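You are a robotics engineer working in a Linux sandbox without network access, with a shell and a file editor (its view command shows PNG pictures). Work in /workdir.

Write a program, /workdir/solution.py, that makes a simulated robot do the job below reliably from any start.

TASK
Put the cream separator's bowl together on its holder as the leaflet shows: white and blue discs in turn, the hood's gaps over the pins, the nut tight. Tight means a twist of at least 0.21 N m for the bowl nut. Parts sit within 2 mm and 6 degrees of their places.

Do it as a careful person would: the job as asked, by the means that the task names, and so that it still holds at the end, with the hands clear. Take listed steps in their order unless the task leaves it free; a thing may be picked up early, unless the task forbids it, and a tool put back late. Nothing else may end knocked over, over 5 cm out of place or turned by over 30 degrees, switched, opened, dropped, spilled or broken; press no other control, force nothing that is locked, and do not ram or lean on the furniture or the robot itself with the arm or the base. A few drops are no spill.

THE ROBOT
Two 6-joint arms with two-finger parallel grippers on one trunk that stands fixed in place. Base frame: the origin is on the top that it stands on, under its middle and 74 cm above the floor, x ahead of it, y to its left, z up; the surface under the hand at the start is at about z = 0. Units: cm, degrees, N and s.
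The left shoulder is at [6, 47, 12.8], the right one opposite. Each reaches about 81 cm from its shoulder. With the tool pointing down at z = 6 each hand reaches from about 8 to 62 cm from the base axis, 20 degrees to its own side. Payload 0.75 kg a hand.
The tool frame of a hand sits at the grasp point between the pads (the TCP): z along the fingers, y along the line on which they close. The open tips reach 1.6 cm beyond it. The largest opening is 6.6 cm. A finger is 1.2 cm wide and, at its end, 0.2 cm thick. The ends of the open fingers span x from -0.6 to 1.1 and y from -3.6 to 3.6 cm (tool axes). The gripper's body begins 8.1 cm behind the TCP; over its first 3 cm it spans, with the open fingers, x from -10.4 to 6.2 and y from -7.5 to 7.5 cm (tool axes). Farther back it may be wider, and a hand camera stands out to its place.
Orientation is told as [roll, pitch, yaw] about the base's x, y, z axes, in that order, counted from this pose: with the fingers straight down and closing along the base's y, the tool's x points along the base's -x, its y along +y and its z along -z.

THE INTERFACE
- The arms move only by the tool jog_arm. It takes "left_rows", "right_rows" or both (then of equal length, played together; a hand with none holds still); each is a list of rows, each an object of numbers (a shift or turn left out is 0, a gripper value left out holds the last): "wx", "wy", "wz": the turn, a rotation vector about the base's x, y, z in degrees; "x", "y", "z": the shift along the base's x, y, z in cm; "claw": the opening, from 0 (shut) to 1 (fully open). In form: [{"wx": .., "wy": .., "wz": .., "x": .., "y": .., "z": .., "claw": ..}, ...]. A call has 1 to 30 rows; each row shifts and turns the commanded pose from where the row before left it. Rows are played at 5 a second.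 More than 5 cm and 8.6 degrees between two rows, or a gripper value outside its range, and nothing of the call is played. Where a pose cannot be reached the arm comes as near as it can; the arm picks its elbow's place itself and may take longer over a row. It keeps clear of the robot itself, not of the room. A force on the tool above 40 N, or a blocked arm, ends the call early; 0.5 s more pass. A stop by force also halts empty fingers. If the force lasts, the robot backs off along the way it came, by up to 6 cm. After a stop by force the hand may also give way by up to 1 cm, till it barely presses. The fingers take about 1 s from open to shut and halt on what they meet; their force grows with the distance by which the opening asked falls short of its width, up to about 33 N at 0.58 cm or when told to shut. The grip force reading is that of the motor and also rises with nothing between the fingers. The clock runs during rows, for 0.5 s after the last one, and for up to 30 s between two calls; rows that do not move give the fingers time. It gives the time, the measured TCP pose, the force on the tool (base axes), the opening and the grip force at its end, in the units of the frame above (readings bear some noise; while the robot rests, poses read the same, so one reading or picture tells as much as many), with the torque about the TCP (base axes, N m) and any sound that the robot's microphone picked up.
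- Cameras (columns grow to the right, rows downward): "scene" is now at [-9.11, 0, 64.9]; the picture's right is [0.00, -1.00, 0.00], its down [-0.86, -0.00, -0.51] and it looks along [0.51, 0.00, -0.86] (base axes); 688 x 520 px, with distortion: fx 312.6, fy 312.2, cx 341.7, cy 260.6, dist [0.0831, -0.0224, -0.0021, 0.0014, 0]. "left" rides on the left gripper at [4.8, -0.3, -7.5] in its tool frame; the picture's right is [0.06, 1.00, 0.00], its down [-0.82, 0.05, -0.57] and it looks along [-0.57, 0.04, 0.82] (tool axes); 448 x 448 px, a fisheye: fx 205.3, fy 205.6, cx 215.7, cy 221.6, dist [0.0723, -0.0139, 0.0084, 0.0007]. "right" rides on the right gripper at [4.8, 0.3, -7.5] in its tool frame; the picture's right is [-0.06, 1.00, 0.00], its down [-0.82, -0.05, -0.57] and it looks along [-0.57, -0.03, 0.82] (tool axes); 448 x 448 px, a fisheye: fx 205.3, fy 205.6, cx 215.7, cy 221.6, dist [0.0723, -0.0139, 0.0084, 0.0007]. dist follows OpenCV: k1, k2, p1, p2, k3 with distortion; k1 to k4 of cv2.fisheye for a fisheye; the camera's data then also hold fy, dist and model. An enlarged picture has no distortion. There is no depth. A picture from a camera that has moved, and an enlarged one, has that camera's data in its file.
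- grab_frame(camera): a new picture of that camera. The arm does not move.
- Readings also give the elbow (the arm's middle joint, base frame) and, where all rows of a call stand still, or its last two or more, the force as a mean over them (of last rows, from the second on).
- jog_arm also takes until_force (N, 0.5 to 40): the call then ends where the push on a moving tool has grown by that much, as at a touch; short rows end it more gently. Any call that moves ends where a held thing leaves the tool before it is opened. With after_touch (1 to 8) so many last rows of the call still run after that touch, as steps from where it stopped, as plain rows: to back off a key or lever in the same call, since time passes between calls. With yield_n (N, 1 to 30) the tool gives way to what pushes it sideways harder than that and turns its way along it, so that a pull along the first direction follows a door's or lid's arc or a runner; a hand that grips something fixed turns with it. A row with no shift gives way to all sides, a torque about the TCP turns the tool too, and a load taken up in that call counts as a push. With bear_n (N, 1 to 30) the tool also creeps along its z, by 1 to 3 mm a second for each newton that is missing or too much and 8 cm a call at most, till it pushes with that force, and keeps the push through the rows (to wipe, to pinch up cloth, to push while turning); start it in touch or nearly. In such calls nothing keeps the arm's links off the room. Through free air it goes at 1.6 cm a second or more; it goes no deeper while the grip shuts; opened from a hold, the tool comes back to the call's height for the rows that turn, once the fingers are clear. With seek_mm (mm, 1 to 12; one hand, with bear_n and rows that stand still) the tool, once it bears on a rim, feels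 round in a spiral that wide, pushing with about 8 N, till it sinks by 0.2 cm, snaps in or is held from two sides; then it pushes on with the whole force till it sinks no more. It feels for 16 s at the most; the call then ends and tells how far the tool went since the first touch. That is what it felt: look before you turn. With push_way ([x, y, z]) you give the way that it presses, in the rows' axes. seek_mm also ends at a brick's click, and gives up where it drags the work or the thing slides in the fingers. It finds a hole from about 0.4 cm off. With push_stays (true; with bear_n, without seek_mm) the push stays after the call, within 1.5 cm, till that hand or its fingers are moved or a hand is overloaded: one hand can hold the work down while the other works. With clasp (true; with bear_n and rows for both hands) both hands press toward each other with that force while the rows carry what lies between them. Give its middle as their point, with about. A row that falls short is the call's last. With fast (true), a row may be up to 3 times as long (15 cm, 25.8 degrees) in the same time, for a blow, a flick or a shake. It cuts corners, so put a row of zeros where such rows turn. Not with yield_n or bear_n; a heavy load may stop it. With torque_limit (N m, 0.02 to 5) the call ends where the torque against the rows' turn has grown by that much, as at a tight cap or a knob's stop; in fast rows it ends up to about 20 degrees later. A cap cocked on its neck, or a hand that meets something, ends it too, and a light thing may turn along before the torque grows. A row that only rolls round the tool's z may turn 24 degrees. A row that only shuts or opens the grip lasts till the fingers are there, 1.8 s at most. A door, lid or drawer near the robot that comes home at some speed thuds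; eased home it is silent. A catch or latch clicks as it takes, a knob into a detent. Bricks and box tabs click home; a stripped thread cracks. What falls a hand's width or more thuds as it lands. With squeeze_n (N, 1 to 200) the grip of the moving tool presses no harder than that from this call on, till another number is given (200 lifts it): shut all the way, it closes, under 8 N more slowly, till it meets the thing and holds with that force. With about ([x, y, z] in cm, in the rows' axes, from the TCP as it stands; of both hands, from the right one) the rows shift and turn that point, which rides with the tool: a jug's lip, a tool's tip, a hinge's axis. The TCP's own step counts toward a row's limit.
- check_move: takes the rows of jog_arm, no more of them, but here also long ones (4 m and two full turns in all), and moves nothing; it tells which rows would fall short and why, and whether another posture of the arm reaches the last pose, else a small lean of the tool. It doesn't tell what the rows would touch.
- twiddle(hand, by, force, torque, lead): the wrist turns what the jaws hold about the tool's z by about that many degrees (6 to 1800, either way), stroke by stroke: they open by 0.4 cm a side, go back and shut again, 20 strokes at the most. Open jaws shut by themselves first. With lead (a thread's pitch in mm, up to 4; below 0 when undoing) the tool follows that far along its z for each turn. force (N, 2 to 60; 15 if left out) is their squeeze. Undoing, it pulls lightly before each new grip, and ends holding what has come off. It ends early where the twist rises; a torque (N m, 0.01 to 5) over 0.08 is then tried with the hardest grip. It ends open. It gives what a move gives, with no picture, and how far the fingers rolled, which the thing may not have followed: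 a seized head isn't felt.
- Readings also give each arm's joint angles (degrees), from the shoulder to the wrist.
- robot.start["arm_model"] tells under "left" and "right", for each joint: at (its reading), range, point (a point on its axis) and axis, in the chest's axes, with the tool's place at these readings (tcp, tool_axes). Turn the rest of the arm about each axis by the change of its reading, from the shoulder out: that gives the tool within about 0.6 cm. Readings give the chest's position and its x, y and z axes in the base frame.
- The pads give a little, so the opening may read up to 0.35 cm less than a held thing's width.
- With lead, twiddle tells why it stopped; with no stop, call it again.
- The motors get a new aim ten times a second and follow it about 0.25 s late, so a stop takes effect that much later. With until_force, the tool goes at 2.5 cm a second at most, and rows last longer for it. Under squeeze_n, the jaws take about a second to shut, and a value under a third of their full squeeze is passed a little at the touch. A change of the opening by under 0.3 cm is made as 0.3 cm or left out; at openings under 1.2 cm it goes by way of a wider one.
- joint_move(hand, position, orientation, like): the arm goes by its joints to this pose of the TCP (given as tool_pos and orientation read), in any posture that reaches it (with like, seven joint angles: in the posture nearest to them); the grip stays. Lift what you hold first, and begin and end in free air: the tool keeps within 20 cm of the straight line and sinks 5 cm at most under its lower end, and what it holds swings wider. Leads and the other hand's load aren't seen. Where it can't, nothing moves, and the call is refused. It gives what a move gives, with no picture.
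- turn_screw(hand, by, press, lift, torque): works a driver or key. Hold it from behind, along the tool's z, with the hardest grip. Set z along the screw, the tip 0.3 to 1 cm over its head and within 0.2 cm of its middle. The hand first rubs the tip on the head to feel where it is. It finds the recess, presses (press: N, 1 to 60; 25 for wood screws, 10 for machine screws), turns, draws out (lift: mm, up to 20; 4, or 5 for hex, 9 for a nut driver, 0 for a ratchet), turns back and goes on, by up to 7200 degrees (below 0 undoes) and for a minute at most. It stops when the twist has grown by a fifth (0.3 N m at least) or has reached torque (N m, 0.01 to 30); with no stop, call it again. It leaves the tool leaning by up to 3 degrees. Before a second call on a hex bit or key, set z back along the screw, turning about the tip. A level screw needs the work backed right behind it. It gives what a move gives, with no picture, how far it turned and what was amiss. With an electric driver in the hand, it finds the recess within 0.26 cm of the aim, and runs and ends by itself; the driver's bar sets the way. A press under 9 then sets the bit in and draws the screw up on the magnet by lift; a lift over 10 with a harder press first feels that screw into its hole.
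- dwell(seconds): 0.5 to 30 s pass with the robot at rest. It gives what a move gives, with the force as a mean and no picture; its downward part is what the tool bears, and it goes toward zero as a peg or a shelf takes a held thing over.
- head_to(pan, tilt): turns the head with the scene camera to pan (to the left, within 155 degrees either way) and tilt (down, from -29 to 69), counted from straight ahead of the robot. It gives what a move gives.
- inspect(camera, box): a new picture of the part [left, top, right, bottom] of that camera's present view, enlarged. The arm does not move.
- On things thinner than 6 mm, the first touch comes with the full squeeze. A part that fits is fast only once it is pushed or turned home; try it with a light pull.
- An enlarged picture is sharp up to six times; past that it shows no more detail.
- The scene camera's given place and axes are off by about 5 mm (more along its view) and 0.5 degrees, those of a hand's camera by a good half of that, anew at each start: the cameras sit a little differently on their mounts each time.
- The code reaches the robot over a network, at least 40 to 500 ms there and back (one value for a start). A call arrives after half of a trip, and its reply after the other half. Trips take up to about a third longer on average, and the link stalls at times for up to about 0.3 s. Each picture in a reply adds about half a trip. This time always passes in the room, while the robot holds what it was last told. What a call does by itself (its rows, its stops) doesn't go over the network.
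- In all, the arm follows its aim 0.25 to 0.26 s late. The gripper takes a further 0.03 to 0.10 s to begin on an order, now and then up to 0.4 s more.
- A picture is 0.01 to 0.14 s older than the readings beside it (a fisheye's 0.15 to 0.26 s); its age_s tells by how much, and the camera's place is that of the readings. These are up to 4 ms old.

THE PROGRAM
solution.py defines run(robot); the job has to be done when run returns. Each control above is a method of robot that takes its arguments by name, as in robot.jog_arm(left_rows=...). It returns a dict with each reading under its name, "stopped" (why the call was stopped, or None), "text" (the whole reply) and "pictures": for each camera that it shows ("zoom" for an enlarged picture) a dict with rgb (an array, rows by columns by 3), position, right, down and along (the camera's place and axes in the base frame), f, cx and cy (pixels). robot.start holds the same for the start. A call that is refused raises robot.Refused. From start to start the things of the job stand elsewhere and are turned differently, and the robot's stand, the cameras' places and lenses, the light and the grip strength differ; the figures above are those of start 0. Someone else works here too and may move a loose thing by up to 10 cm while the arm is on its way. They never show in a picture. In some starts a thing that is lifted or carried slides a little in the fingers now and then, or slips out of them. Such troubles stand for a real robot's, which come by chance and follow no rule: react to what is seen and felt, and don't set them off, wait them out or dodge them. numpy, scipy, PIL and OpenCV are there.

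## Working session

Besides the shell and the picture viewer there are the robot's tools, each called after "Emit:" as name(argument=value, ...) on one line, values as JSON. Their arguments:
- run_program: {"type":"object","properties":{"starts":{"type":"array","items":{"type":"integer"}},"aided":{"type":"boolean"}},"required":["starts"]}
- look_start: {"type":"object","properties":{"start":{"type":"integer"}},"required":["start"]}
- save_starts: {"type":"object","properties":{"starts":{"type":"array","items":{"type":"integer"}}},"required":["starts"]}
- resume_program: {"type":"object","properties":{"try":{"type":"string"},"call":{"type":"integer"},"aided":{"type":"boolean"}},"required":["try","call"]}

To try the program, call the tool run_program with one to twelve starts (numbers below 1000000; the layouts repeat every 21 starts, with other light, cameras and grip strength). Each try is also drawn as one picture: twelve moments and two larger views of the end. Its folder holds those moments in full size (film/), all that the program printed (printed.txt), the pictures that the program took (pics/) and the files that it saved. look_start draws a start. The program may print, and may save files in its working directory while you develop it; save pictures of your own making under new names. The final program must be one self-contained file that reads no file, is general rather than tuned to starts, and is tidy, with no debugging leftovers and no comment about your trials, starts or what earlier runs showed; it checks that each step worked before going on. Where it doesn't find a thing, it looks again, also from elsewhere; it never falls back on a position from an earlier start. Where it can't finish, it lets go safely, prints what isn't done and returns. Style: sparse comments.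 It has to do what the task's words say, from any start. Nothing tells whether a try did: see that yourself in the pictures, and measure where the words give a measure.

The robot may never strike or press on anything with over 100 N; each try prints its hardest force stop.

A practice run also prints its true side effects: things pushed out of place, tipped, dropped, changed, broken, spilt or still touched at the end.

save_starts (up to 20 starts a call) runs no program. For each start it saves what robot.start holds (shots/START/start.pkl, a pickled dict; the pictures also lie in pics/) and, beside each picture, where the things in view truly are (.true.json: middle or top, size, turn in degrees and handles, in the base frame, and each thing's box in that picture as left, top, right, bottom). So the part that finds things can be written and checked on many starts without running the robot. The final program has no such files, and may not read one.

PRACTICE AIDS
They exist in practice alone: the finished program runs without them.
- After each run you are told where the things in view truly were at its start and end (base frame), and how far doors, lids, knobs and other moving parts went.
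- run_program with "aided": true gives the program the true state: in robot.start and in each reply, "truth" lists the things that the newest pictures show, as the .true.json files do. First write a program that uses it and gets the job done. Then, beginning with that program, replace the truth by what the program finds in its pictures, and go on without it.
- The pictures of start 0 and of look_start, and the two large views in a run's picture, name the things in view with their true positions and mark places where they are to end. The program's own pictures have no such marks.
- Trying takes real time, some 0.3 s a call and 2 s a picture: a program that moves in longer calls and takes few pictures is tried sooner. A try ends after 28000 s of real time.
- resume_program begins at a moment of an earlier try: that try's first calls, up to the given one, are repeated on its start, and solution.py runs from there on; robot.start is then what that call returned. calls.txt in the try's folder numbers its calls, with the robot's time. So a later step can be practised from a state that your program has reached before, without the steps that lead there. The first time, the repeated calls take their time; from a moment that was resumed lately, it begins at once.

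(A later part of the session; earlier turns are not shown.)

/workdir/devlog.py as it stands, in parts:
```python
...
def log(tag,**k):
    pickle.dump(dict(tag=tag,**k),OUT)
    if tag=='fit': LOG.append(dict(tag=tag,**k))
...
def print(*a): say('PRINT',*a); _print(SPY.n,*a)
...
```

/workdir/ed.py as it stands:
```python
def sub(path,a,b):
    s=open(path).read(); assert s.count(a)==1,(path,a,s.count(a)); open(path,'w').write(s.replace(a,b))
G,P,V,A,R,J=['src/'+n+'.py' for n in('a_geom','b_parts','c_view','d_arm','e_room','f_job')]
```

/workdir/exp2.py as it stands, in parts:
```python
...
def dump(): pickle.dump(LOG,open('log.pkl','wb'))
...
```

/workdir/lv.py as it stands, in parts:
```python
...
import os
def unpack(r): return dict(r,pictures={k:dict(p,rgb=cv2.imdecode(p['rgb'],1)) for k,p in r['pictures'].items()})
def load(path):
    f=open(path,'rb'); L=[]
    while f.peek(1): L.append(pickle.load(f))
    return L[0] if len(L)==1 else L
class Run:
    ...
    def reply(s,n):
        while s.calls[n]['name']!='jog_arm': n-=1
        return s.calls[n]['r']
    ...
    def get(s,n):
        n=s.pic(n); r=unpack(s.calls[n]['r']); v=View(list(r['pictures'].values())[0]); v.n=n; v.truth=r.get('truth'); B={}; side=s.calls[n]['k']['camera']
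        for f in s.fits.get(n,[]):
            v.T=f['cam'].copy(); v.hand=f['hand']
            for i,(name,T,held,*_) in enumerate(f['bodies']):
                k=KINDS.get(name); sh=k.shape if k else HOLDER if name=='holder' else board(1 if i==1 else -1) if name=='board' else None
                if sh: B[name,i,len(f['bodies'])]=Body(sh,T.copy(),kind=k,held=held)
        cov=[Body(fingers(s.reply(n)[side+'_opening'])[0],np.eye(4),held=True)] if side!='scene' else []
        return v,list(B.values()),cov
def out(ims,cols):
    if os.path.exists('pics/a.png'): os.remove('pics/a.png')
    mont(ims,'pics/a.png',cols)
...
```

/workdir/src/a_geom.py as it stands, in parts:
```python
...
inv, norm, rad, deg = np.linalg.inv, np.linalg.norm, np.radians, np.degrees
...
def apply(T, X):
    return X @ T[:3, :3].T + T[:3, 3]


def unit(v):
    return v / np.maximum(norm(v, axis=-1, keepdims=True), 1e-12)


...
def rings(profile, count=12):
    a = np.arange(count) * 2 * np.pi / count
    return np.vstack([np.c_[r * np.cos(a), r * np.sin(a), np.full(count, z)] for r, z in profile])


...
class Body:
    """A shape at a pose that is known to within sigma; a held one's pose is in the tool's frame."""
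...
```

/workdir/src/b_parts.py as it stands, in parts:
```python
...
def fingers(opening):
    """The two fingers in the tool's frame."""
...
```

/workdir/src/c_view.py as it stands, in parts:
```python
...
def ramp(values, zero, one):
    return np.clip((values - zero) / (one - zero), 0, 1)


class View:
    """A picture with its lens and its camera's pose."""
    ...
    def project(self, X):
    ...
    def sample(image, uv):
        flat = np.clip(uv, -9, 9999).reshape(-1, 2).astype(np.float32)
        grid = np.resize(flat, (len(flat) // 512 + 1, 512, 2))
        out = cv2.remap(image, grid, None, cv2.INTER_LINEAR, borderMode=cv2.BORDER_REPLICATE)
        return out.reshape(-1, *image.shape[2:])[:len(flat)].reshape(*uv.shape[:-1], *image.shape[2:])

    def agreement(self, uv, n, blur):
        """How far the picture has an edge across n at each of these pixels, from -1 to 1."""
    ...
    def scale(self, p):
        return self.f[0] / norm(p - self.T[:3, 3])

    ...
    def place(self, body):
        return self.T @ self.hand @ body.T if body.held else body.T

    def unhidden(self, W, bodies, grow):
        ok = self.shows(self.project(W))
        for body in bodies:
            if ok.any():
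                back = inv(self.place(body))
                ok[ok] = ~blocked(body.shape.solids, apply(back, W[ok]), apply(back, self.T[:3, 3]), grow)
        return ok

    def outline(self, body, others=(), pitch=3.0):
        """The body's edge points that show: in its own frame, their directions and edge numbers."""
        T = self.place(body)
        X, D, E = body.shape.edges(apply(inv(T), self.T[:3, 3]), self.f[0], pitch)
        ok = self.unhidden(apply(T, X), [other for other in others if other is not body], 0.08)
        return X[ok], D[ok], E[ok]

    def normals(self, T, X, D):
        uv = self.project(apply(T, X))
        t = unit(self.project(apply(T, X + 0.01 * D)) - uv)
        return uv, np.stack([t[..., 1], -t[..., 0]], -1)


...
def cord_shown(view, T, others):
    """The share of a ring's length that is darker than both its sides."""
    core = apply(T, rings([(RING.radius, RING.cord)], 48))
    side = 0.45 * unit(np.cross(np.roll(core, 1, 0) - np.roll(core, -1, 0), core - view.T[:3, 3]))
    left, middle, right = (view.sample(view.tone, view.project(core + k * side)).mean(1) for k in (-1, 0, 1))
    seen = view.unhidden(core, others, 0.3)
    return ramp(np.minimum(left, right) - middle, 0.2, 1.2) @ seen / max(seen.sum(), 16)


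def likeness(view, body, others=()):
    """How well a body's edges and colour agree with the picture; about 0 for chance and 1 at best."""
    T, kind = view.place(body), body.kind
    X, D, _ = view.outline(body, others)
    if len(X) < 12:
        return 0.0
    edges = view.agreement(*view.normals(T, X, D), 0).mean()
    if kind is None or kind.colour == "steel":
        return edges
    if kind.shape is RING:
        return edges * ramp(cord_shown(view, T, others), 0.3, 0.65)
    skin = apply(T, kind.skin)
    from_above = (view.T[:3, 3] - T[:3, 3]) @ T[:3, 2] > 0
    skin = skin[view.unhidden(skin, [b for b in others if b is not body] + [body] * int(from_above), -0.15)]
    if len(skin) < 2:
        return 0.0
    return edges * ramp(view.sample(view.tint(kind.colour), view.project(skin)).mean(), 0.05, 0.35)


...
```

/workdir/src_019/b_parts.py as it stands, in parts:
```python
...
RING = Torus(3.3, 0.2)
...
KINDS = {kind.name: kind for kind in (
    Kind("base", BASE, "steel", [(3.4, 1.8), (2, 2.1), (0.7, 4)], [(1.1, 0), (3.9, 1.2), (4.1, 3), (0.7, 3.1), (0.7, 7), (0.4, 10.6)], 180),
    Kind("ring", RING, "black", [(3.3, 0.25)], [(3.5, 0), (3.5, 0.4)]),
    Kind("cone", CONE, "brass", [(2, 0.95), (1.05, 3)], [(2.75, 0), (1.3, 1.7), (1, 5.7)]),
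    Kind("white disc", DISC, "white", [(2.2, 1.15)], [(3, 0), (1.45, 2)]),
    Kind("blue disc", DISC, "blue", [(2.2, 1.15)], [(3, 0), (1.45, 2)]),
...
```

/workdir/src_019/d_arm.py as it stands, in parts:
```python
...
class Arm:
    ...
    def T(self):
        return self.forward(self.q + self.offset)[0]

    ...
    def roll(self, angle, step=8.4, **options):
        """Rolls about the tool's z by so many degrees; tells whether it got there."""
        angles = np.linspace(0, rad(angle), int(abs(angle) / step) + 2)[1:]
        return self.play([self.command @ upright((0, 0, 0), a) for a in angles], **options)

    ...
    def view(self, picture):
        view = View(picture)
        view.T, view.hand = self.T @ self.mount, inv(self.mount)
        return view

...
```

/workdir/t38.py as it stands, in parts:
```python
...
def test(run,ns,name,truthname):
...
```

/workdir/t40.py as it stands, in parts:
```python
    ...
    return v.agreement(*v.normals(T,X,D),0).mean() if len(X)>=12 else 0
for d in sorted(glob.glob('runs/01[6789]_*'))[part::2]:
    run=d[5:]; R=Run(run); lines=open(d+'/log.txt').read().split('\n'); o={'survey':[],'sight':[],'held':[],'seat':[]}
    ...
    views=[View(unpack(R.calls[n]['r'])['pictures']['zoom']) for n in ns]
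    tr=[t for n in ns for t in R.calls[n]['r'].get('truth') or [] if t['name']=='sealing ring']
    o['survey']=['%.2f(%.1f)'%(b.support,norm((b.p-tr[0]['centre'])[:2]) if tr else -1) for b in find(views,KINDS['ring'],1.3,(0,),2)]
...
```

```bash
cd /workdir && for r in 016_start30 018_start48 018_start56 016_start24 017_start51; do grep " sight .* ring " runs/$r/log.txt | head -2 | cut -c1-150; done; cat > t41.py <<'E'
from lv import *
ims=[]
for run in '016_start30 018_start48 018_start56 016_start24 017_start51 017_start49'.split():
    R=Run(run); n=[int(l.split()[0]) for l in open(f'runs/{run}/log.txt') if ' sight ' in l and ' ring ' in l][0]
    v,B,c=R.get(n); b=[b for b in B if b.shape is RING][-1]; uv=v.project(b.p).astype(int); h=int(5.5*v.scale(b.p))
    im=np.pad(v.rgb,((200,200),(200,200),(0,0)))[uv[1]-h+200:uv[1]+h+200,uv[0]-h+200:uv[0]+h+200]; ims.append(cv2.resize(im,(480,480),interpolation=cv2.INTER_CUBIC))
    core=apply(b.T,rings([(RING.radius,RING.cord)],48)); side=0.45*unit(np.cross(np.roll(core,1,0)-np.roll(core,-1,0),core-v.T[:3,3]))
    l,m,r=(v.sample(v.tone,v.project(core+k*side)).mean(1) for k in(-1,0,1)); s=v.unhidden(core,c,.3)
    print(run,s.sum()); print(l[s][::2].round(1)); print(m[s][::2].round(1)); print(r[s][::2].round(1))
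out(ims,3)
E
python3 t41.py
```

```text
62 131s sight 2.5 ring s0.76 L0.65 [ 30.16 -54.71   1.23] y0 t2.9 true [30.9, -54.9, 1.5] err [-0.74  0.18 -0.07] y-60 t0
66 135s sight 0.8 ring s0.73 L0.66 [ 30.13 -54.73   1.27] y-0 t0.7 true [30.9, -55.0, 1.5] err [-0.78  0.26 -0.03] y-60 t0
69 128s sight 2.5 ring s0.68 L0.74 [ 25.32 -54.36   1.51] y0 t1.4 true [23.8, -54.1, 1.5] err [ 1.52 -0.26  0.21] y-96 t0
73 132s sight 0.8 ring s0.60 L0.77 [ 25.37 -54.31   1.38] y0 t0.8 true [23.8, -54.1, 1.5] err [ 1.57 -0.2   0.08] y-96 t0
73 139s sight 2.5 ring s0.85 L0.77 [ 21.67 -48.41   1.  ] y-0 t2.3 true [21.6, -48.1, 1.5] err [ 0.06 -0.31 -0.3 ] y-96 t0
77 143s sight 0.8 ring s0.61 L0.74 [ 21.62 -48.25   1.02] y-0 t1.5 true [21.6, -48.1, 1.5] err [ 0.01 -0.15 -0.28] y-96 t0
59 119s sight 2.5 ring s0.78 L0.75 [ 18.63 -40.06   0.07] y-0 t1.3 true [19.8, -39.4, 1.5] err [-1.17 -0.65 -1.23] y-118 t0
70 131s sight 2.5 ring s0.86 L0.77 [ 18.28 -39.94   0.22] y-0 t0.7 true [19.8, -39.4, 1.5] err [-1.52 -0.54 -1.08] y-118 t0
66 123s sight 2.5 ring s0.90 L0.78 [ 29.85 -55.47   1.57] y0 t3.1 true [30.9, -54.9, 1.5] err [-1.05 -0.58  0.27] y-60 t0
71 128s sight 0.8 ring s0.76 L0.81 [ 29.82 -55.41   1.48] y0 t2.0 true [30.9, -54.9, 1.5] err [-1.08 -0.52  0.18] y-60 t0
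016_start30 41
[ 4.8  6.  11.7  8.1  9.6  8.5  8.  11.8  5.9  6.4  7.1  6.8  6.2  7.1 11.2  9.1 10.2  9.7  7.6 11.   5.1]
[6.  6.4 7.  6.7 6.8 6.4 6.  6.2 6.6 6.3 6.5 6.7 7.1 6.9 5.5 5.7 5.5 5.9 5.2 5.  5.6]
[ 6.6  7.9  7.9 12.1 12.2 11.7 12.2  7.8  8.3  8.6  8.7  8.2  7.9  7.1  8.9  7.2  5.7  5.6 10.7  6.6  7. ]
018_start48 37
[ 5.2  5.1  4.6 10.2  7.2  8.4  8.7  7.8 11.   6.5  5.1  6.3  6.8  6.   6.9  5.4  4.9  5.5  5.2]
[4.2 4.8 4.8 5.1 6.4 6.1 5.2 5.5 5.6 5.8 6.  6.2 6.6 6.5 5.6 3.4 4.6 5.5 4.7]
[ 7.   7.3  7.3  7.1 10.4 10.3  9.7  9.5  9.8  7.9  8.   8.4  8.7  8.4  7.4  7.7  7.8  7.4  7. ]
018_start56 41
[ 5.9  6.7  9.2  9.   9.3 11.   8.2  5.8  5.9  6.7  7.   7.3 11.9  9.8 10.1  9.7  8.7  4.5  4.3  5.9  6.1]
[5.8 5.3 6.6 6.2 6.4 6.5 6.8 6.4 6.2 6.7 6.6 6.5 6.5 5.9 5.5 4.9 4.4 4.9 4.8 5.9 5.9]
[ 7.9  7.9  8.5  8.5 11.  11.   9.3  8.7  8.1  8.   7.9  7.8  7.6 11.8  6.9  6.5  8.   4.3  7.1  7.5  7.7]
016_start24 48
[ 5.   5.6  9.7  8.6  8.8  8.3  6.8 11.1  6.4  6.9  7.2  6.6  6.8  9.4 10.8  8.9  9.   8.7  8.8  8.1  4.3  5.3  5.6  5.8]
[5.4 5.  5.4 5.4 5.6 5.4 5.3 5.6 6.2 6.7 7.1 7.1 7.  7.  6.6 6.2 5.8 4.5 4.5 4.6 4.6 5.6 4.8 4.7]
[ 7.5  7.7  8.6  7.7  7.9  7.8 12.4  8.1  8.7  9.2  9.2  9.   8.2  7.8 11.8  8.1 10.2  8.1  9.7  5.4  6.3  6.4  6.8  7. ]
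017_start51 45
[ 5.1  6.1  5.8  6.2  5.8 10.8  8.6  8.9  8.   7.4 11.   5.8  6.5  6.9  7.2  7.1  6.2 11.4  8.3 10.6  8.9 11.   4.8]
[5.2 5.9 5.9 5.2 6.2 6.5 6.3 6.3 6.  5.7 6.  6.4 6.6 6.6 6.7 6.8 6.6 5.5 4.9 5.2 4.5 5.  5.3]
[ 6.1  6.5  7.4  7.7  8.   7.7 12.7 12.5 11.7 12.7  8.3  9.2  9.2  8.8  8.6  8.7  8.2  7.5  8.5  6.3  9.8  5.8  6. ]
017_start49 44
[ 5.6 10.3  6.7  8.3  8.2  7.6 10.4  6.2  5.9  6.2  6.1  6.2  6.4  9.8  8.   8.7  9.4  9.   9.3  4.7  5.4  5.8]
[4.6 5.8 6.4 5.9 5.5 5.7 5.9 6.  6.  6.3 6.5 6.3 5.9 5.8 5.5 5.2 5.2 4.2 4.3 4.2 4.3 4.9]
[ 6.5  7.6 12.2  8.1  8.1  9.3  9.4  8.4  7.7  8.9  8.7  8.1  7.2  6.6 10.9  8.2  7.   8.5  4.7  5.9  6.8  7. ]
```

View /workdir/pics/a.png

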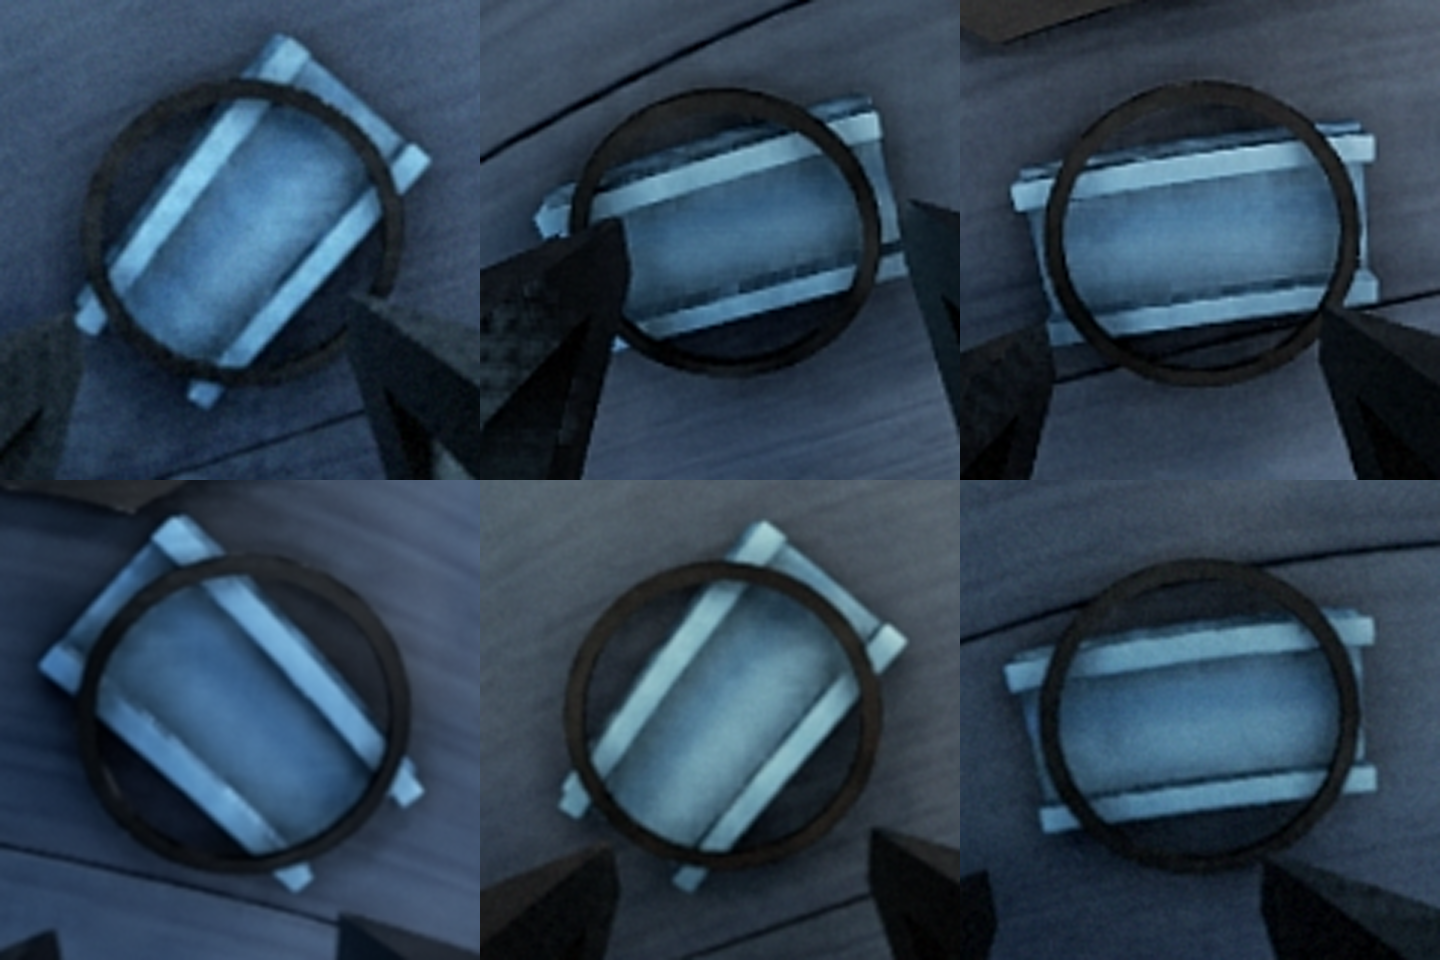

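```bash
cd /workdir && cat > t42.py <<'E'
from lv import *
import glob
def old(v,b,o):
    T=v.place(b); X,D,_=v.outline(b,o)
    return v.agreement(*v.normals(T,X,D),0).mean() if len(X)>=12 else 0
def prof(view,T,others):
    core=apply(T,rings([(RING.radius,RING.cord)],48)); D=np.roll(core,1,0)-np.roll(core,-1,0)
    side=0.45*unit(np.cross(D,core-view.T[:3,3])); ok=view.unhidden(core,others,0.3)
    return [view.sample(view.tone,view.project(core+k*side))[ok] for k in(-1,0,1)]
rows=[]; part=int(sys.argv[1])
for d in sorted(glob.glob('runs/01[6789]_*'))[part::2]:
    run=d[5:]; R=Run(run)
    for n,fs in R.fits.items():
        if n not in R.calls: continue
        cand=[f for f in fs if len(f['bodies'])==1 and f['bodies'][0][0]=='ring']
        if not cand: continue
        r=unpack(R.calls[n]['r']); tr=[t for t in r.get('truth') or [] if t['name']=='sealing ring']
        v=View(list(r['pictures'].values())[0]); cam=R.calls[n]['k']['camera']; last=None
        cov=[Body(fingers(R.reply(n)[cam+'_opening'])[0],np.eye(4),held=True)] if cam!='scene' else []
        for i,f in enumerate(cand):
            if len(cand)>1 and len(cand)%2==0 and i%2==0: continue
            b=f['bodies'][0]; v.T=f['cam'];v.hand=f['hand']; B=Body(RING,b[1],kind=KINDS['ring'],held=b[2]); T=v.place(B)
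            L=old(v,B,cov)
            if L<.35: continue
            e=norm(T[:3,3]+[0,0,.2]-tr[0]['centre']) if tr else 99
            rows.append((e<2.6,round(L,2),prof(v,T,cov),run,n,cam,b[2],T[:3,3].round(1),round(e,1),round(tr[0]['centre'][2],1) if tr else -1))
pickle.dump(rows,open(f'ridge{part}.pkl','wb'))
E
export OMP_NUM_THREADS=1; (python3 t42.py 0 &  python3 t42.py 1; wait); cat > t43.py <<'E'
from lv import *
rows=pickle.load(open('ridge0.pkl','rb'))+pickle.load(open('ridge1.pkl','rb'))
def m0(l,m,r): return ramp(np.minimum(l.mean(1),r.mean(1))-m.mean(1),.2,1.2).sum()/max(len(l),16)
def m1(l,m,r): return ramp((np.minimum(l,r)-m).max(1),.2,1.2).sum()/max(len(l),16) if len(l) else 0
def m2(l,m,r): return ramp((np.minimum(l,r)-m).max(1),.1,.7).sum()/max(len(l),16) if len(l) else 0
def m3(l,m,r): return (ramp((np.minimum(l,r)-m).max(1),.1,.7)*ramp(m.mean(1),10,8)).sum()/max(len(l),16) if len(l) else 0
T=[r for r in rows if r[0] and r[1]>.6 and (r[6] or r[9]<2)]; F=[r for r in rows if not r[0] and r[1]>.45]
print(len(T),len(F))
for m in(m0,m1,m2,m3):
    a=np.sort([m(*r[2]) for r in T]); b=np.sort([m(*r[2]) for r in F])[::-1]; print(m.__name__,a[:12],'\n  ',b[:14])
for r in sorted(T,key=lambda r:m2(*r[2]))[:8]: print('%.2f'%m2(*r[2]),r[1],*r[3:])
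for r in sorted(F,key=lambda r:-m2(*r[2])*r[1])[:14]: print('%.2f'%m2(*r[2]),r[1],*r[3:])
E
python3 t43.py
```

```text
455 1396
m0 [0.44 0.47 0.51 0.52 0.52 0.53 0.53 0.53 0.53 0.53 0.54 0.54] 
   [1. 1. 1. 1. 1. 1. 1. 1. 1. 1. 1. 1. 1. 1.]
m1 [0.56 0.58 0.64 0.65 0.65 0.66 0.66 0.66 0.67 0.67 0.67 0.67] 
   [1. 1. 1. 1. 1. 1. 1. 1. 1. 1. 1. 1. 1. 1.]
m2 [0.64 0.64 0.65 0.65 0.69 0.7  0.7  0.7  0.71 0.71 0.73 0.74] 
   [1. 1. 1. 1. 1. 1. 1. 1. 1. 1. 1. 1. 1. 1.]
m3 [0.6  0.62 0.64 0.65 0.68 0.69 0.69 0.69 0.7  0.7  0.7  0.7 ] 
   [1. 1. 1. 1. 1. 1. 1. 1. 1. 1. 1. 1. 1. 1.]
0.64 0.68 018_start57 84 right True [26.5  5.2  3.7] 0.2 3.7
0.64 0.65 018_start48 103 right True [22.1 -9.5  3.4] 1.0 3.7
0.65 0.63 017_start57 110 right True [26.7  4.9  3.5] 0.2 3.6
0.65 0.61 017_start25 93 right True [26.6 -5.2  3.6] 0.4 3.6
0.69 0.75 018_start45 97 right False [ 18.7 -39.4   1.2] 0.8 1.5
0.70 0.68 019_start57 85 right True [26.7  5.1  3.3] 0.2 3.6
0.70 0.73 017_start57 107 right True [26.7  5.   4.7] 0.2 4.8
0.70 0.67 018_start45 119 right False [ 18.7 -39.4   1.1] 0.8 1.5
1.00 0.98 016_start30 110 scene False [70.1 27.1  3.2] 61.3 3.4
1.00 0.97 016_start30 109 scene False [70.  21.9  3.2] 58.2 3.4
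1.00 0.95 019_start38 152 scene False [ 59.8 -69.    1.9] 53.7 3.5
1.00 0.95 019_start38 162 scene False [ 59.7 -69.    1.9] 53.7 3.5
1.00 0.95 019_start38 162 scene False [ 58.5 -67.6   3.1] 51.9 3.5
1.00 0.95 019_start38 172 scene False [ 59.7 -69.    1.9] 53.7 3.5
1.00 0.95 019_start38 188 scene False [ 60.  -72.3   1.9] 56.7 3.5
1.00 0.95 019_start38 224 scene False [ 59.8 -71.3   1.9] 55.8 3.5
1.00 0.95 019_start38 281 scene False [ 59.8 -70.3   1.9] 54.9 3.5
1.00 0.95 019_start38 281 scene False [ 58.5 -68.8   3.1] 52.9 3.5
1.00 0.94 019_start38 172 scene False [ 58.5 -70.1   3.1] 54.0 3.5
1.00 0.94 019_start38 224 scene False [ 58.5 -68.    3.1] 52.2 3.5
1.00 0.94 019_start38 297 scene False [ 60.  -72.7   1.9] 57.1 3.5
1.00 0.94 019_start38 297 scene False [ 58.7 -68.3   3.1] 52.6 3.5
```

```bash
cd /workdir && python3 - <<'E'
from ed import *
sub(V,'''view.project(core + k * side)).mean(1) for k in (-1, 0, 1))
    seen = view.unhidden(core, others, 0.3)
    return ramp(np.minimum(left, right) - middle, 0.2, 1.2) @ seen''','''view.project(core + k * side)) for k in (-1, 0, 1))
    seen = view.unhidden(core, others, 0.3)
    return ramp((np.minimum(left, right) - middle).max(1), 0.2, 1.2) @ seen''')
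sub(V,'''that is darker than both its sides."""''','''that is darker than both its sides in some colour."""''')
sub(V,'ramp(cord_shown(view, T, others), 0.3, 0.65)','ramp(cord_shown(view, T, others), 0.3, 0.62)')
E
export OMP_NUM_THREADS=1; (python3 t40.py 0 > o1.txt 2>&1 &  python3 t40.py 1 > o2.txt 2>&1; wait); sort o1.txt o2.txt | cut -c1-200; python3 t38.py
```

```text
016_start21 survey: 0.84(0.9) 0.17(20.7) sight: 0.76/0.76 0.75/0.75 0.41/0.68 held: 0.86/0.86 0.87/0.87 seat: 
016_start23 survey: 0.86(1.4) 0.26(25.6) sight: 0.72/0.72 0.71/0.71 held: 0.80/0.80 0.80/0.80 seat: 
016_start24 survey: 0.86(1.6) 0.10(92.8) sight: 0.71/0.71 0.74/0.74 0.64/0.64 held: 0.70/0.70 0.75/0.75 seat: 
016_start25 survey: 0.84(0.2) 0.28(22.3) sight: 0.76/0.76 0.75/0.75 held: 0.82/0.82 0.83/0.83 seat: 
016_start28 survey: 0.87(0.7) 0.28(96.3) sight: 0.79/0.79 0.76/0.76 held: 0.85/0.85 0.86/0.86 seat: 
016_start30 survey: 0.69(0.9) 0.49(21.4) sight: 0.59/0.59 0.66/0.66 0.00/0.48 held: 0.72/0.72 0.79/0.79 seat: 
016_start31 survey: 0.81(0.5) 0.00(44.5) sight: 0.65/0.65 0.68/0.68 held: 0.63/0.63 0.82/0.82 seat: 
016_start32 survey: 0.88(0.7) 0.32(29.3) sight: 0.75/0.75 0.69/0.69 0.72/0.72 0.72/0.72 0.75/0.75 held: 0.77/0.77 0.83/0.83 seat: 
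016_start36 survey: 0.81(1.0) 0.22(27.9) sight: 0.79/0.79 0.75/0.75 held: 0.67/0.67 0.84/0.84 seat: 
016_start37 survey: 0.84(1.3) 0.45(26.2) sight: 0.74/0.74 0.77/0.77 0.95/0.95 held: 0.84/0.84 0.85/0.85 seat: 
016_start38 survey: 0.86(0.9) 0.35(28.2) sight: 0.80/0.80 0.76/0.76 0.75/0.75 0.72/0.72 held: 0.84/0.84 0.87/0.87 seat: 
016_start39 survey: 0.78(1.3) 0.00(47.9) sight: 0.65/0.65 0.65/0.65 held: 0.82/0.82 0.85/0.85 seat: 
017_start25 survey: 0.84(0.1) 0.27(22.3) sight: 0.78/0.78 0.82/0.82 held: 0.79/0.79 0.88/0.88 seat: 0.42/0.44(z3.6)
017_start32 survey: 0.87(0.6) 0.34(29.2) sight: 0.78/0.78 0.79/0.79 held: 0.85/0.85 0.88/0.88 seat: 0.84/0.48(z3.4) 0.67/0.50(z3.4)
017_start37 survey: 0.83(1.3) 0.43(26.2) sight: 0.81/0.81 0.80/0.80 held: 0.84/0.84 0.88/0.88 seat: 0.82/0.63(z3.4) 0.73/0.81(z3.4) 0.83/0.92(z3.4) 0.90/0.55(z3.4)
017_start38 survey: 0.87(0.9) 0.34(28.2) sight: 0.83/0.83 0.83/0.83 held: 0.80/0.80 0.92/0.92 seat: 0.92/0.56(z3.4) 0.88/0.71(z3.4) 0.84/0.80(z3.4)
017_start42 survey: 0.82(0.6) 0.30(20.7) sight: 0.76/0.76 0.73/0.73 held: 0.78/0.78 0.88/0.88 seat: 0.82/0.70(z3.4)
017_start44 survey: 0.86(1.4) 0.05(23.7) sight: 0.84/0.84 0.81/0.81 held: 0.87/0.87 0.90/0.90 seat: 0.85/0.51(z3.4)
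017_start45 survey: 0.88(0.3) 0.18(27.3) sight: 0.81/0.81 0.78/0.78 0.00/0.72 held: 0.86/0.86 0.87/0.87 seat: 0.70/0.77(z3.6) 0.68/0.92(z3.4)
017_start49 survey: 0.80(2.2) 0.42(24.4) sight: 0.73/0.73 0.74/0.74 0.69/0.69 held: 0.81/0.81 0.87/0.87 seat: 0.81/0.75(z3.4)
017_start51 survey: 0.77(1.0) 0.41(21.0) sight: 0.78/0.78 0.81/0.81 held: 0.86/0.86 0.91/0.91 seat: 0.85/0.43(z3.4)
017_start52 survey: 0.89(0.6) 0.23(21.3) sight: 0.84/0.84 0.86/0.86 0.00/0.36 0.00/0.20 held: 0.89/0.89 0.90/0.90 seat: 0.87/0.52(z3.4) 0.75/0.63(z3.4)
017_start56 survey: 0.79(0.8) 0.42(24.5) sight: 0.79/0.79 0.72/0.72 held: 0.82/0.82 0.84/0.84 seat: 0.70/0.71(z3.5) 0.82/0.74(z3.4) 0.86/0.84(z3.4) 0.84/0.47(z3.4) 0.77/0.50(z3.4)
017_start57 survey: 0.82(0.6) 0.22(27.0) sight: 0.87/0.87 0.83/0.83 0.84/0.84 0.00/0.17 0.00/0.20 held: 0.79/0.79 0.88/0.88 seat: 0.84/0.71(z3.4)
018_start37 survey: 0.84(1.3) 0.43(26.2) sight: 0.80/0.80 0.81/0.81 held: 0.86/0.86 0.88/0.88 seat: 0.33/0.45(z4.2) 0.64/0.50(z3.5)
018_start38 survey: 0.87(0.9) 0.34(28.2) sight: 0.80/0.80 0.83/0.83 held: 0.89/0.89 0.92/0.92 seat: 0.52/0.40(z4.1) 0.38/0.59(z4.1) 0.46/0.32(z4.1) 0.79/0.48(z3.4)
018_start43 survey: 0.89(1.2) 0.31(26.0) sight: 0.87/0.87 0.86/0.86 held: 0.88/0.88 0.89/0.89 seat: 0.80/0.32(z3.4)
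018_start45 survey: 0.88(0.3) 0.19(27.3) sight: 0.80/0.80 0.79/0.79 0.79/0.79 0.75/0.75 0.67/0.67 held: 0.83/0.83 0.83/0.83 seat: 0.56/0.78(z3.6) 0.75/0.91(z3.4)
018_start47 survey: 0.83(1.0) 0.11(99.7) sight: 0.81/0.81 0.81/0.81 0.81/0.81 0.78/0.78 0.78/0.78 held: 0.87/0.87 0.87/0.87 seat: 0.35/0.31(z4.2) 0.83/0.57(z3.4)
018_start48 survey: 0.87(1.3) 0.36(23.2) sight: 0.74/0.74 0.77/0.77 0.00/0.35 0.00/0.21 0.00/0.27 held: 0.83/0.83 0.85/0.85 seat: 0.69/0.73(z3.5) 0.81/0.89(z3.5) 0.56/0.85(z3.6) 0.56/0.73(z3.6) 0.49/0
018_start49 survey: 0.80(2.0) 0.43(24.5) sight: 0.75/0.75 0.73/0.73 0.67/0.67 0.67/0.67 0.72/0.72 held: 0.76/0.76 0.88/0.88 seat: 0.84/0.64(z3.4)
018_start52 survey: 0.91(0.5) 0.22(21.3) sight: 0.83/0.83 0.85/0.85 held: 0.89/0.89 0.89/0.89 seat: 0.87/0.58(z3.4)
018_start56 survey: 0.80(0.8) 0.38(24.5) sight: 0.77/0.77 0.74/0.74 held: 0.83/0.83 0.88/0.88 seat: 0.41/0.48(z4.2) 0.84/0.45(z3.4)
018_start57 survey: 0.82(0.6) 0.32(27.1) sight: 0.86/0.86 0.86/0.86 held: 0.86/0.86 0.88/0.88 seat: 0.81/0.50(z3.4)
019_start37 survey: 0.84(1.3) 0.43(26.2) sight: 0.81/0.81 0.81/0.81 held: 0.86/0.86 0.87/0.87 seat: 0.51/0.59(z4.2) 0.71/0.52(z3.4)
019_start38 survey: 0.86(0.9) 0.34(28.2) sight: 0.82/0.82 0.81/0.81 0.00/0.52 0.40/0.48 0.00/0.26 held: 0.92/0.92 seat: -0.00/-0.06(z3.5) -0.00/0.01(z3.5)
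019_start47 survey: 0.83(1.0) 0.12(99.7) sight: 0.81/0.81 0.82/0.82 held: 0.82/0.82 0.87/0.87 seat: 0.31/0.29(z4.2) 0.88/0.72(z3.4)
019_start48 survey: 0.86(1.4) 0.37(23.2) sight: 0.76/0.76 0.77/0.77 held: 0.86/0.86 0.87/0.87 seat: 0.68/0.82(z3.5) 0.85/0.73(z3.4)
019_start52 survey: 0.90(0.5) 0.25(21.3) sight: 0.84/0.84 0.85/0.85 held: 0.88/0.88 0.91/0.91 seat: 0.77/0.71(z3.4)
019_start57 survey: 0.82(0.5) 0.26(27.1) sight: 0.84/0.84 0.83/0.83 held: 0.88/0.88 0.89/0.89 seat: 0.84/0.35(z3.4)
019_start38 115 true [([32.9, -22.5, 3.5], 42)] 7s
     0.92 [ 32.5 -22.    3.5] t43 | 0.92 [ 32.4 -21.9   3.6] t42 | 0.19 [27.6  0.6  1.5] t0 |
019_start38 123 true [([32.9, -22.5, 3.5], 42)] 6s
     0.93 [ 32.3 -21.9   3.4] t42 | 0.93 [ 32.4 -22.    3.3] t43 | 0.55 [40.7 11.6  1.4] t0 |
019_start38 101 true [([32.9, -22.5, 3.5], 42)] 3s
     0.07 [ 34.5 -11.6   0.9] t9 | 0.00 [ 34.3 -11.4   1.5] t0 | 0.00 [ 33.6 -11.5   1.6] t29 |
019_start38 322 true [([32.9, -22.5, 3.5], 42)] 3s
     0.00 [ 24.5 -30.1   1.5] t0 | 0.00 [ 24.5 -29.9   1.8] t38 | 0.00 [ 24.  -29.9   2.7] t27 |
019_start57 144 true [([14.2, 17.3, 1.6], 150)] 10s
     0.95 [14.6 17.4  1.6] t150 | 0.95 [14.6 17.3  1.6] t150 | 0.94 [14.1 17.   2.9] t30 | 0.94 [14.1 16.9  3. ] t30 | 0.56 [13.9 16.7  3. ] t0 |
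019_start57 200 true [([14.2, 17.3, 1.6], 150), ([26.6, 5.2, 4.6], 0)] 8s
     0.92 [13.9 17.   1.3] t151 | 0.60 [14.2 16.8  2.8] t34 | 0.55 [3.3 4.8 2.8] t169 | 0.53 [14.4 16.6  3.1] t14 | 0.46 [14.2 16.8  3. ] t0 |
019_start57 204 true [([14.2, 17.3, 1.6], 150), ([26.6, 5.2, 4.6], 0)] 7s
     0.94 [14.1 17.2  1.3] t151 | 0.90 [28.9 25.8  2.8] t0 | 0.71 [13.3 17.3  2.7] t31 | 0.63 [14.3 17.1  2.3] t147 | 0.52 [14.7 16.5  3.2] t20 |
019_start57 279 true [([14.1, 17.2, 1.6], 151), ([26.6, 5.2, 4.6], 0), ([26.6, 5.2, 5.3], 0)] 6s
     0.95 [14.  17.   1.3] t151 | 0.87 [13.6 16.8  2.8] t15 | 0.83 [27.4  4.5  2.5] t171 | 0.81 [13.5 16.8  2.7] t21 | 0.59 [13.8 16.9  2.7] t0 |
019_start57 315 true [([12.6, 18.0, 1.0], 180), ([26.6, 5.0, 4.6], 0), ([26.6, 5.0, 5.3], 0)] 8s
     0.97 [12.4 17.6  0.9] t179 | 0.84 [12.2 17.9  2.4] t18 | 0.81 [12.3 17.7  2.4] t11 | 0.71 [12.4 17.8  1.7] t171 | 0.69 [12.4 17.6  2.6] t0 |
```

```bash
cd /workdir && for r in 019_start47 019_start37 019_start48 019_start52; do echo $r; grep -A9 "FAULT" runs/$r/log.txt | grep -v "claw\|TEXT" | cut -c1-190 | head -9; done
```

```text
019_start47
167 338s PRINT Setback: FAULT dropped white disc at [24.65 -2.89 14.92]
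172 343s watch#172 seen 297 sup 0.70 jump 0.1 [ 0.05 -0.08  0.08]
172 343s seated False white disc s0.00 L0.00 [25.53 -5.    3.48] y0 t1.0 true [21.7, 2.8, 1.8] err [ 3.84 -7.81  2.68] y118 t18 sup 0.8571428571428571
172 343s PRINT Setback: the white disc is not in its seat
175 347s grip white disc left twist -0 lean 20
177 349s sight 2.5 white disc s0.61 L0.29 [25.54 -4.85  3.78] y1 t3.0 true [21.7, 2.8, 1.8] err [ 3.79 -7.64  2.98] y118 t18
177 349s picked 6.59 None
177 349s PRINT Setback: the white disc is not where it was seen
019_start37
331 522s PRINT Setback: FAULT dropped blue disc at [18.92  0.36 11.98]
336 526s PRINT Setback: the blue disc is not in its seat
339 528s CHECK right hand would fall short: row 16, 17, 18, 19, 20, 21, 22, 23, 24, 25, 26, 27 (row 16: the arm would meet the other arm; short by 3.6 cm and 8.0 degrees; no clear posture re
339 528s unreachable right 87 [68. 79.] [20.43 -1.18  3.13]
340 528s CHECK right hand would fall short: row 15, 16, 17, 18, 19, 20, 21, 22, 23, 24, 25, 26, 27 (row 15: the arm would meet the other arm; short by 0.6 cm and 1.0 degrees; no clear postur
340 528s unreachable right 77 [70. 70.] [20.45 -1.14  3.13]
341 528s CHECK right hand would fall short: row 18, 19, 20, 21, 22, 23, 24 (row 18: the arm would meet the other arm; short by 3.2 cm and 0.0 degrees; no clear posture reaches the last pose 
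341 528s unreachable right -93 [ 71. 108.] [20.42 -1.18  3.15]
019_start48
145 249s PRINT Setback: FAULT dropped white disc at [17.48  3.65 15.23]
150 253s PRINT Setback: the white disc is not in its seat
153 255s CHECK right hand would fall short: row 21, 22, 23, 24, 25, 26 (row 21: the arm would meet the other arm; short by 1.8 cm and 0.0 degrees; no clear posture reaches the last pose from
153 255s unreachable right -17 [43. 26.] [17.52  3.72  3.01]
154 255s CHECK right hand would fall short: row 19, 20, 21, 22, 23, 24, 25 (row 19: the arm would meet the other arm; short by 0.8 cm and 0.0 degrees; no clear posture reaches the last pose 
154 255s unreachable right -47 [53. 64.] [17.46  3.77  3.01]
155 255s grip white disc left twist 15 lean 20
157 259s sight 2.5 white disc s0.95 L0.94 [17.44  3.87  1.87] y0 t0.7 true [17.2, 2.6, 3.0] err [ 0.25  1.26 -0.13] y-84 t0
019_start52
189 288s PRINT Setback: FAULT dropped blue disc at [26.9   5.84 14.71]
194 291s watch#194 seen 287 sup 0.58 jump 0.1 [-0.04 -0.05  0.06]
194 291s seated True blue disc s0.60 L0.60 [26.69  5.43  3.92] y-12 t0.9 true [26.7, 5.4, 8.1] err [-0.01  0.01 -3.18] y-92 t34 sup 0.6363636363636364
195 291s grip white disc left twist -8 lean 20
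197 296s sight 2.5 white disc s0.99 L0.95 [37.58 18.47  1.99] y0 t0.3 true [37.6, 18.0, 3.0] err [-0.03  0.47 -0.01] y-84 t0
198 296s grip white disc left twist -8 lean 20
201 300s sight 0.8 white disc s0.75 L0.83 [37.56 18.48  1.98] y0 t0.7 true [37.6, 18.0, 3.0] err [-0.05  0.48 -0.02] y-84 t0
204 304s picked 5.81 ('white disc s0.79 L0.81 [37.72 18.58  5.91] y0 t0.6 true [37.7, 18.1, 7.0] err [ 0.02  0.47 -0.09] y-84 t0', array([0.16, 0.02, 1.25]))
```

```bash
cd /workdir && grep -n "sight.* true \[21\.[0-9], 2\.\|survey" runs/019_start47/log.txt | cut -c1-170 | head; grep -A40 FAULT runs/019_start37/log.txt | grep "sight\|survey" | cut -c1-170 | head -4; grep -h "FAULT" -A30 runs/018_*/log.txt | grep "FAULT" | cut -c1-120; grep -l FAULT runs/018_*/log.txt
```

```text
2:11 15s survey 0 [25.53 -5.08  0.  ] base 0.66 [42.4 46.1  0.1] ring 0.83 [ 27.6 -52.6   1.3] cone 0.82 [ 1.6 29.4  0.5] hood 0.78 [ 44.2 -53.9   0.7] nut 0.90 [ 48.2 -2
73:177 349s sight 2.5 white disc s0.61 L0.29 [25.54 -4.85  3.78] y1 t3.0 true [21.7, 2.8, 1.8] err [ 3.79 -7.64  2.98] y118 t18
184:396 724s survey 0 [25.53 -5.08  0.  ] hood 0.78 [ 44.2 -53.9   0.7] nut 0.90 [ 48.2 -21.7   0. ] white disc 0.59 [20.3  3.   2. ] 4
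185:404 731s survey 25 [25.53 -5.08  0.  ] hood 0.78 [ 44.2 -53.9   0.7] nut 0.90 [ 48.2 -21.7   0. ] white disc 0.59 [20.4  2.5  2. ] 4
186:412 738s survey -25 [25.53 -5.08  0.  ] hood 0.78 [ 44.2 -53.9   0.7] nut 0.90 [ 48.2 -21.7   0. ] white disc 0.60 [20.5  3.6  2. ] 4
190:444 811s sight 2.5 white disc s0.58 L0.63 [20.82  3.14  1.11] y-0 t5.0 true [21.7, 2.7, 1.8] err [-0.92  0.37  0.31] y118 t18
192:447 815s sight 2.5 white disc s0.59 L0.88 [20.95  3.18  0.72] y1 t11.4 true [21.7, 2.7, 1.8] err [-0.79  0.29 -0.1 ] y118 t18
194:454 825s sight 0.8 white disc s0.82 L0.90 [20.91  3.3   0.96] y1 t18.1 true [21.7, 2.7, 1.8] err [-0.85  0.29  0.12] y118 t18
345 535s sight 2.5 blue disc s0.81 L0.92 [21.14 -1.65  0.7 ] y-0 t0.4 true [20.7, -1.7, 2.0] err [ 0.45  0.05 -0.3 ] y-98 t0
350 541s sight 0.8 blue disc s0.83 L0.90 [20.88 -1.47  0.68] y-0 t1.9 true [20.7, -1.7, 2.0] err [ 0.21  0.23 -0.32] y-98 t0
389 590s sight 2.5 white disc s0.90 L0.87 [15.46  3.27  1.6 ] y-0 t1.0 true [15.3, 2.9, 3.0] err [ 0.18  0.38 -0.4 ] y-95 t0
122 226s PRINT Setback: FAULT dropped cone at [38.09  9.73  2.68]
426 648s PRINT Setback: FAULT dropped top disc at [ 31.9  -33.82   5.55]
471 708s PRINT Setback: FAULT dropped hood at [ 31.14 -47.71   2.25]
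37 78s PRINT Setback: FAULT dropped base at [29.1  49.16  2.31]
170 287s PRINT Setback: FAULT dropped white disc at [31.07 12.97  4.87]
615 832s PRINT Setback: FAULT dropped nut at [ 36.88 -41.63   2.75]
34 88s PRINT Setback: FAULT dropped base at [31.63 38.08  2.78]
153 304s PRINT Setback: FAULT dropped blue disc at [ 27.16 -21.69   5.8 ]
399 759s PRINT Setback: FAULT dropped hood at [ 36.63 -55.32   4.02]
34 72s PRINT Setback: FAULT dropped base at [24.11 54.36  3.99]
72 129s PRINT Setback: FAULT dropped ring at [ 19.11 -39.36   2.53]
495 685s PRINT Setback: FAULT dropped nut at [ 46.68 -35.99   3.24]
82 177s PRINT Setback: FAULT dropped ring at [ 28.11 -51.58   4.95]
222 426s PRINT Setback: FAULT dropped blue disc at [23.14 17.39  4.27]
530 966s PRINT Setback: FAULT dropped nut at [ 55.17 -24.45   3.38]
38 80s PRINT Setback: FAULT dropped base at [36.35 38.13  1.02]
79 135s PRINT Setback: FAULT dropped ring at [ 26.52 -47.93   4.87]
187 281s PRINT Setback: FAULT dropped blue disc at [19.47 22.08  4.07]
453 629s PRINT Setback: FAULT dropped hood at [ 48.83 -42.07   3.14]
38 76s PRINT Setback: FAULT dropped base at [17.03 55.48  2.29]
167 246s PRINT Setback: FAULT dropped cone at [36.44 43.18  4.14]
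437 615s PRINT Setback: FAULT dropped top disc at [ 35.18 -16.42   5.64]
40 87s PRINT Setback: FAULT dropped base at [47.89 47.19  1.32]
160 282s PRINT Setback: FAULT dropped white disc at [25.27  7.48  5.65]
430 678s PRINT Setback: FAULT dropped hood at [ 47.1  -37.07   3.17]
111 240s PRINT Setback: FAULT dropped cone at [57.76 32.23  3.54]
406 759s PRINT Setback: FAULT dropped top disc at [ 35.02 -17.82   3.41]
450 833s PRINT Setback: FAULT dropped hood at [ 43.06 -33.42   2.61]
runs/018_start37/log.txt
runs/018_start38/log.txt
runs/018_start43/log.txt
runs/018_start45/log.txt
runs/018_start47/log.txt
runs/018_start48/log.txt
runs/018_start49/log.txt
runs/018_start52/log.txt
runs/018_start56/log.txt
runs/018_start57/log.txt
```

```bash
cd /workdir && cat > t44.py <<'E'
from t38 import *
test('019_start47',range(391,397),'white disc','white disc')
for n in(444,447,454): test('019_start47',[n],'white disc','white disc')
for n in(345,350): test('019_start37',[n],'blue disc','blue disc')
test('019_start48',[157],'white disc','white disc')
E
python3 t44.py | cut -c1-230
```

```text
019_start47 391 true [([21.7, 2.7, 1.8], 18), ([26.4, -5.2, 4.6], 0), ([26.4, -5.2, 6.6], 0), ([26.5, -5.1, 5.9], 0), ([26.5, -5.1, 5.2], 0)] 10s
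     0.94 [20.3  2.7  3.1] t18 | 0.94 [20.3  2.7  3.2] t18 | 0.94 [20.9  2.8  1.8] t134 | 0.94 [20.9  2.8  1.7] t135 | 0.59 [20.3  3.   3. ] t0 |
019_start47 444 true [([21.7, 2.7, 1.8], 18), ([26.4, -5.2, 4.6], 0), ([26.4, -5.2, 6.6], 0), ([26.5, -5.1, 5.9], 0), ([26.5, -5.1, 5.2], 0)] 3s
     0.96 [20.8  3.   1.9] t15 | 0.80 [26.  -8.6  2.5] t157 | 0.77 [25.4 -5.8  1.9] t171 | 0.61 [20.4  3.2  2.8] t16 | 0.48 [20.7  3.1  2.8] t0 |
019_start47 447 true [([21.7, 2.7, 1.8], 18), ([26.4, -5.2, 4.6], 0), ([26.4, -5.2, 6.6], 0), ([26.5, -5.1, 5.9], 0), ([26.5, -5.1, 5.2], 0)] 4s
     0.93 [20.8  3.   1.9] t18 | 0.76 [25.7 -4.8  2.5] t163 | 0.56 [20.9  3.6  2.8] t17 | 0.40 [20.7  3.2  2.9] t0 | 0.38 [21.2  3.9  1.3] t156 |
019_start47 454 true [([21.7, 2.7, 1.8], 18), ([26.4, -5.2, 4.6], 0), ([26.4, -5.2, 6.6], 0), ([26.5, -5.1, 5.9], 0), ([26.5, -5.1, 5.2], 0)] 2s
     0.90 [20.8  3.   1.9] t18 | 0.64 [20.8  3.1  2.1] t8 | 0.34 [20.9  4.5  2.9] t137 | 0.30 [20.1  4.1  3.1] t0 | 0.29 [20.4  3.6  1.3] t167 |
019_start37 345 true [([20.7, -1.7, 2.0], 0)] 2s
     0.93 [21.2 -1.6  1.7] t1 | 0.93 [21.2 -1.6  1.7] t1 | 0.55 [19.  -0.1  2.8] t153 | 0.42 [20.  -1.3  2.9] t0 | 0.35 [20.  -1.8  1.4] t166 |
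019_start37 350 true [([20.7, -1.7, 2.0], 0)] 2s
     0.91 [20.9 -1.5  1.7] t2 | 0.50 [20.1 -1.2  2.2] t2 | 0.42 [18.4 -1.4  2.7] t162 | 0.35 [20.7 -1.3  0.8] t173 | 0.00 [15.6  3.1  3. ] t0 |
019_start48 157 true [] 6s
     0.94 [17.5  3.9  2.9] t1 | 0.94 [17.4  3.9  2.9] t1 | 0.94 [27.3  4.7  2.1] t5 | 0.76 [25.1  5.1  2.6] t176 | 0.71 [26.2  5.   1.5] t178 |
```

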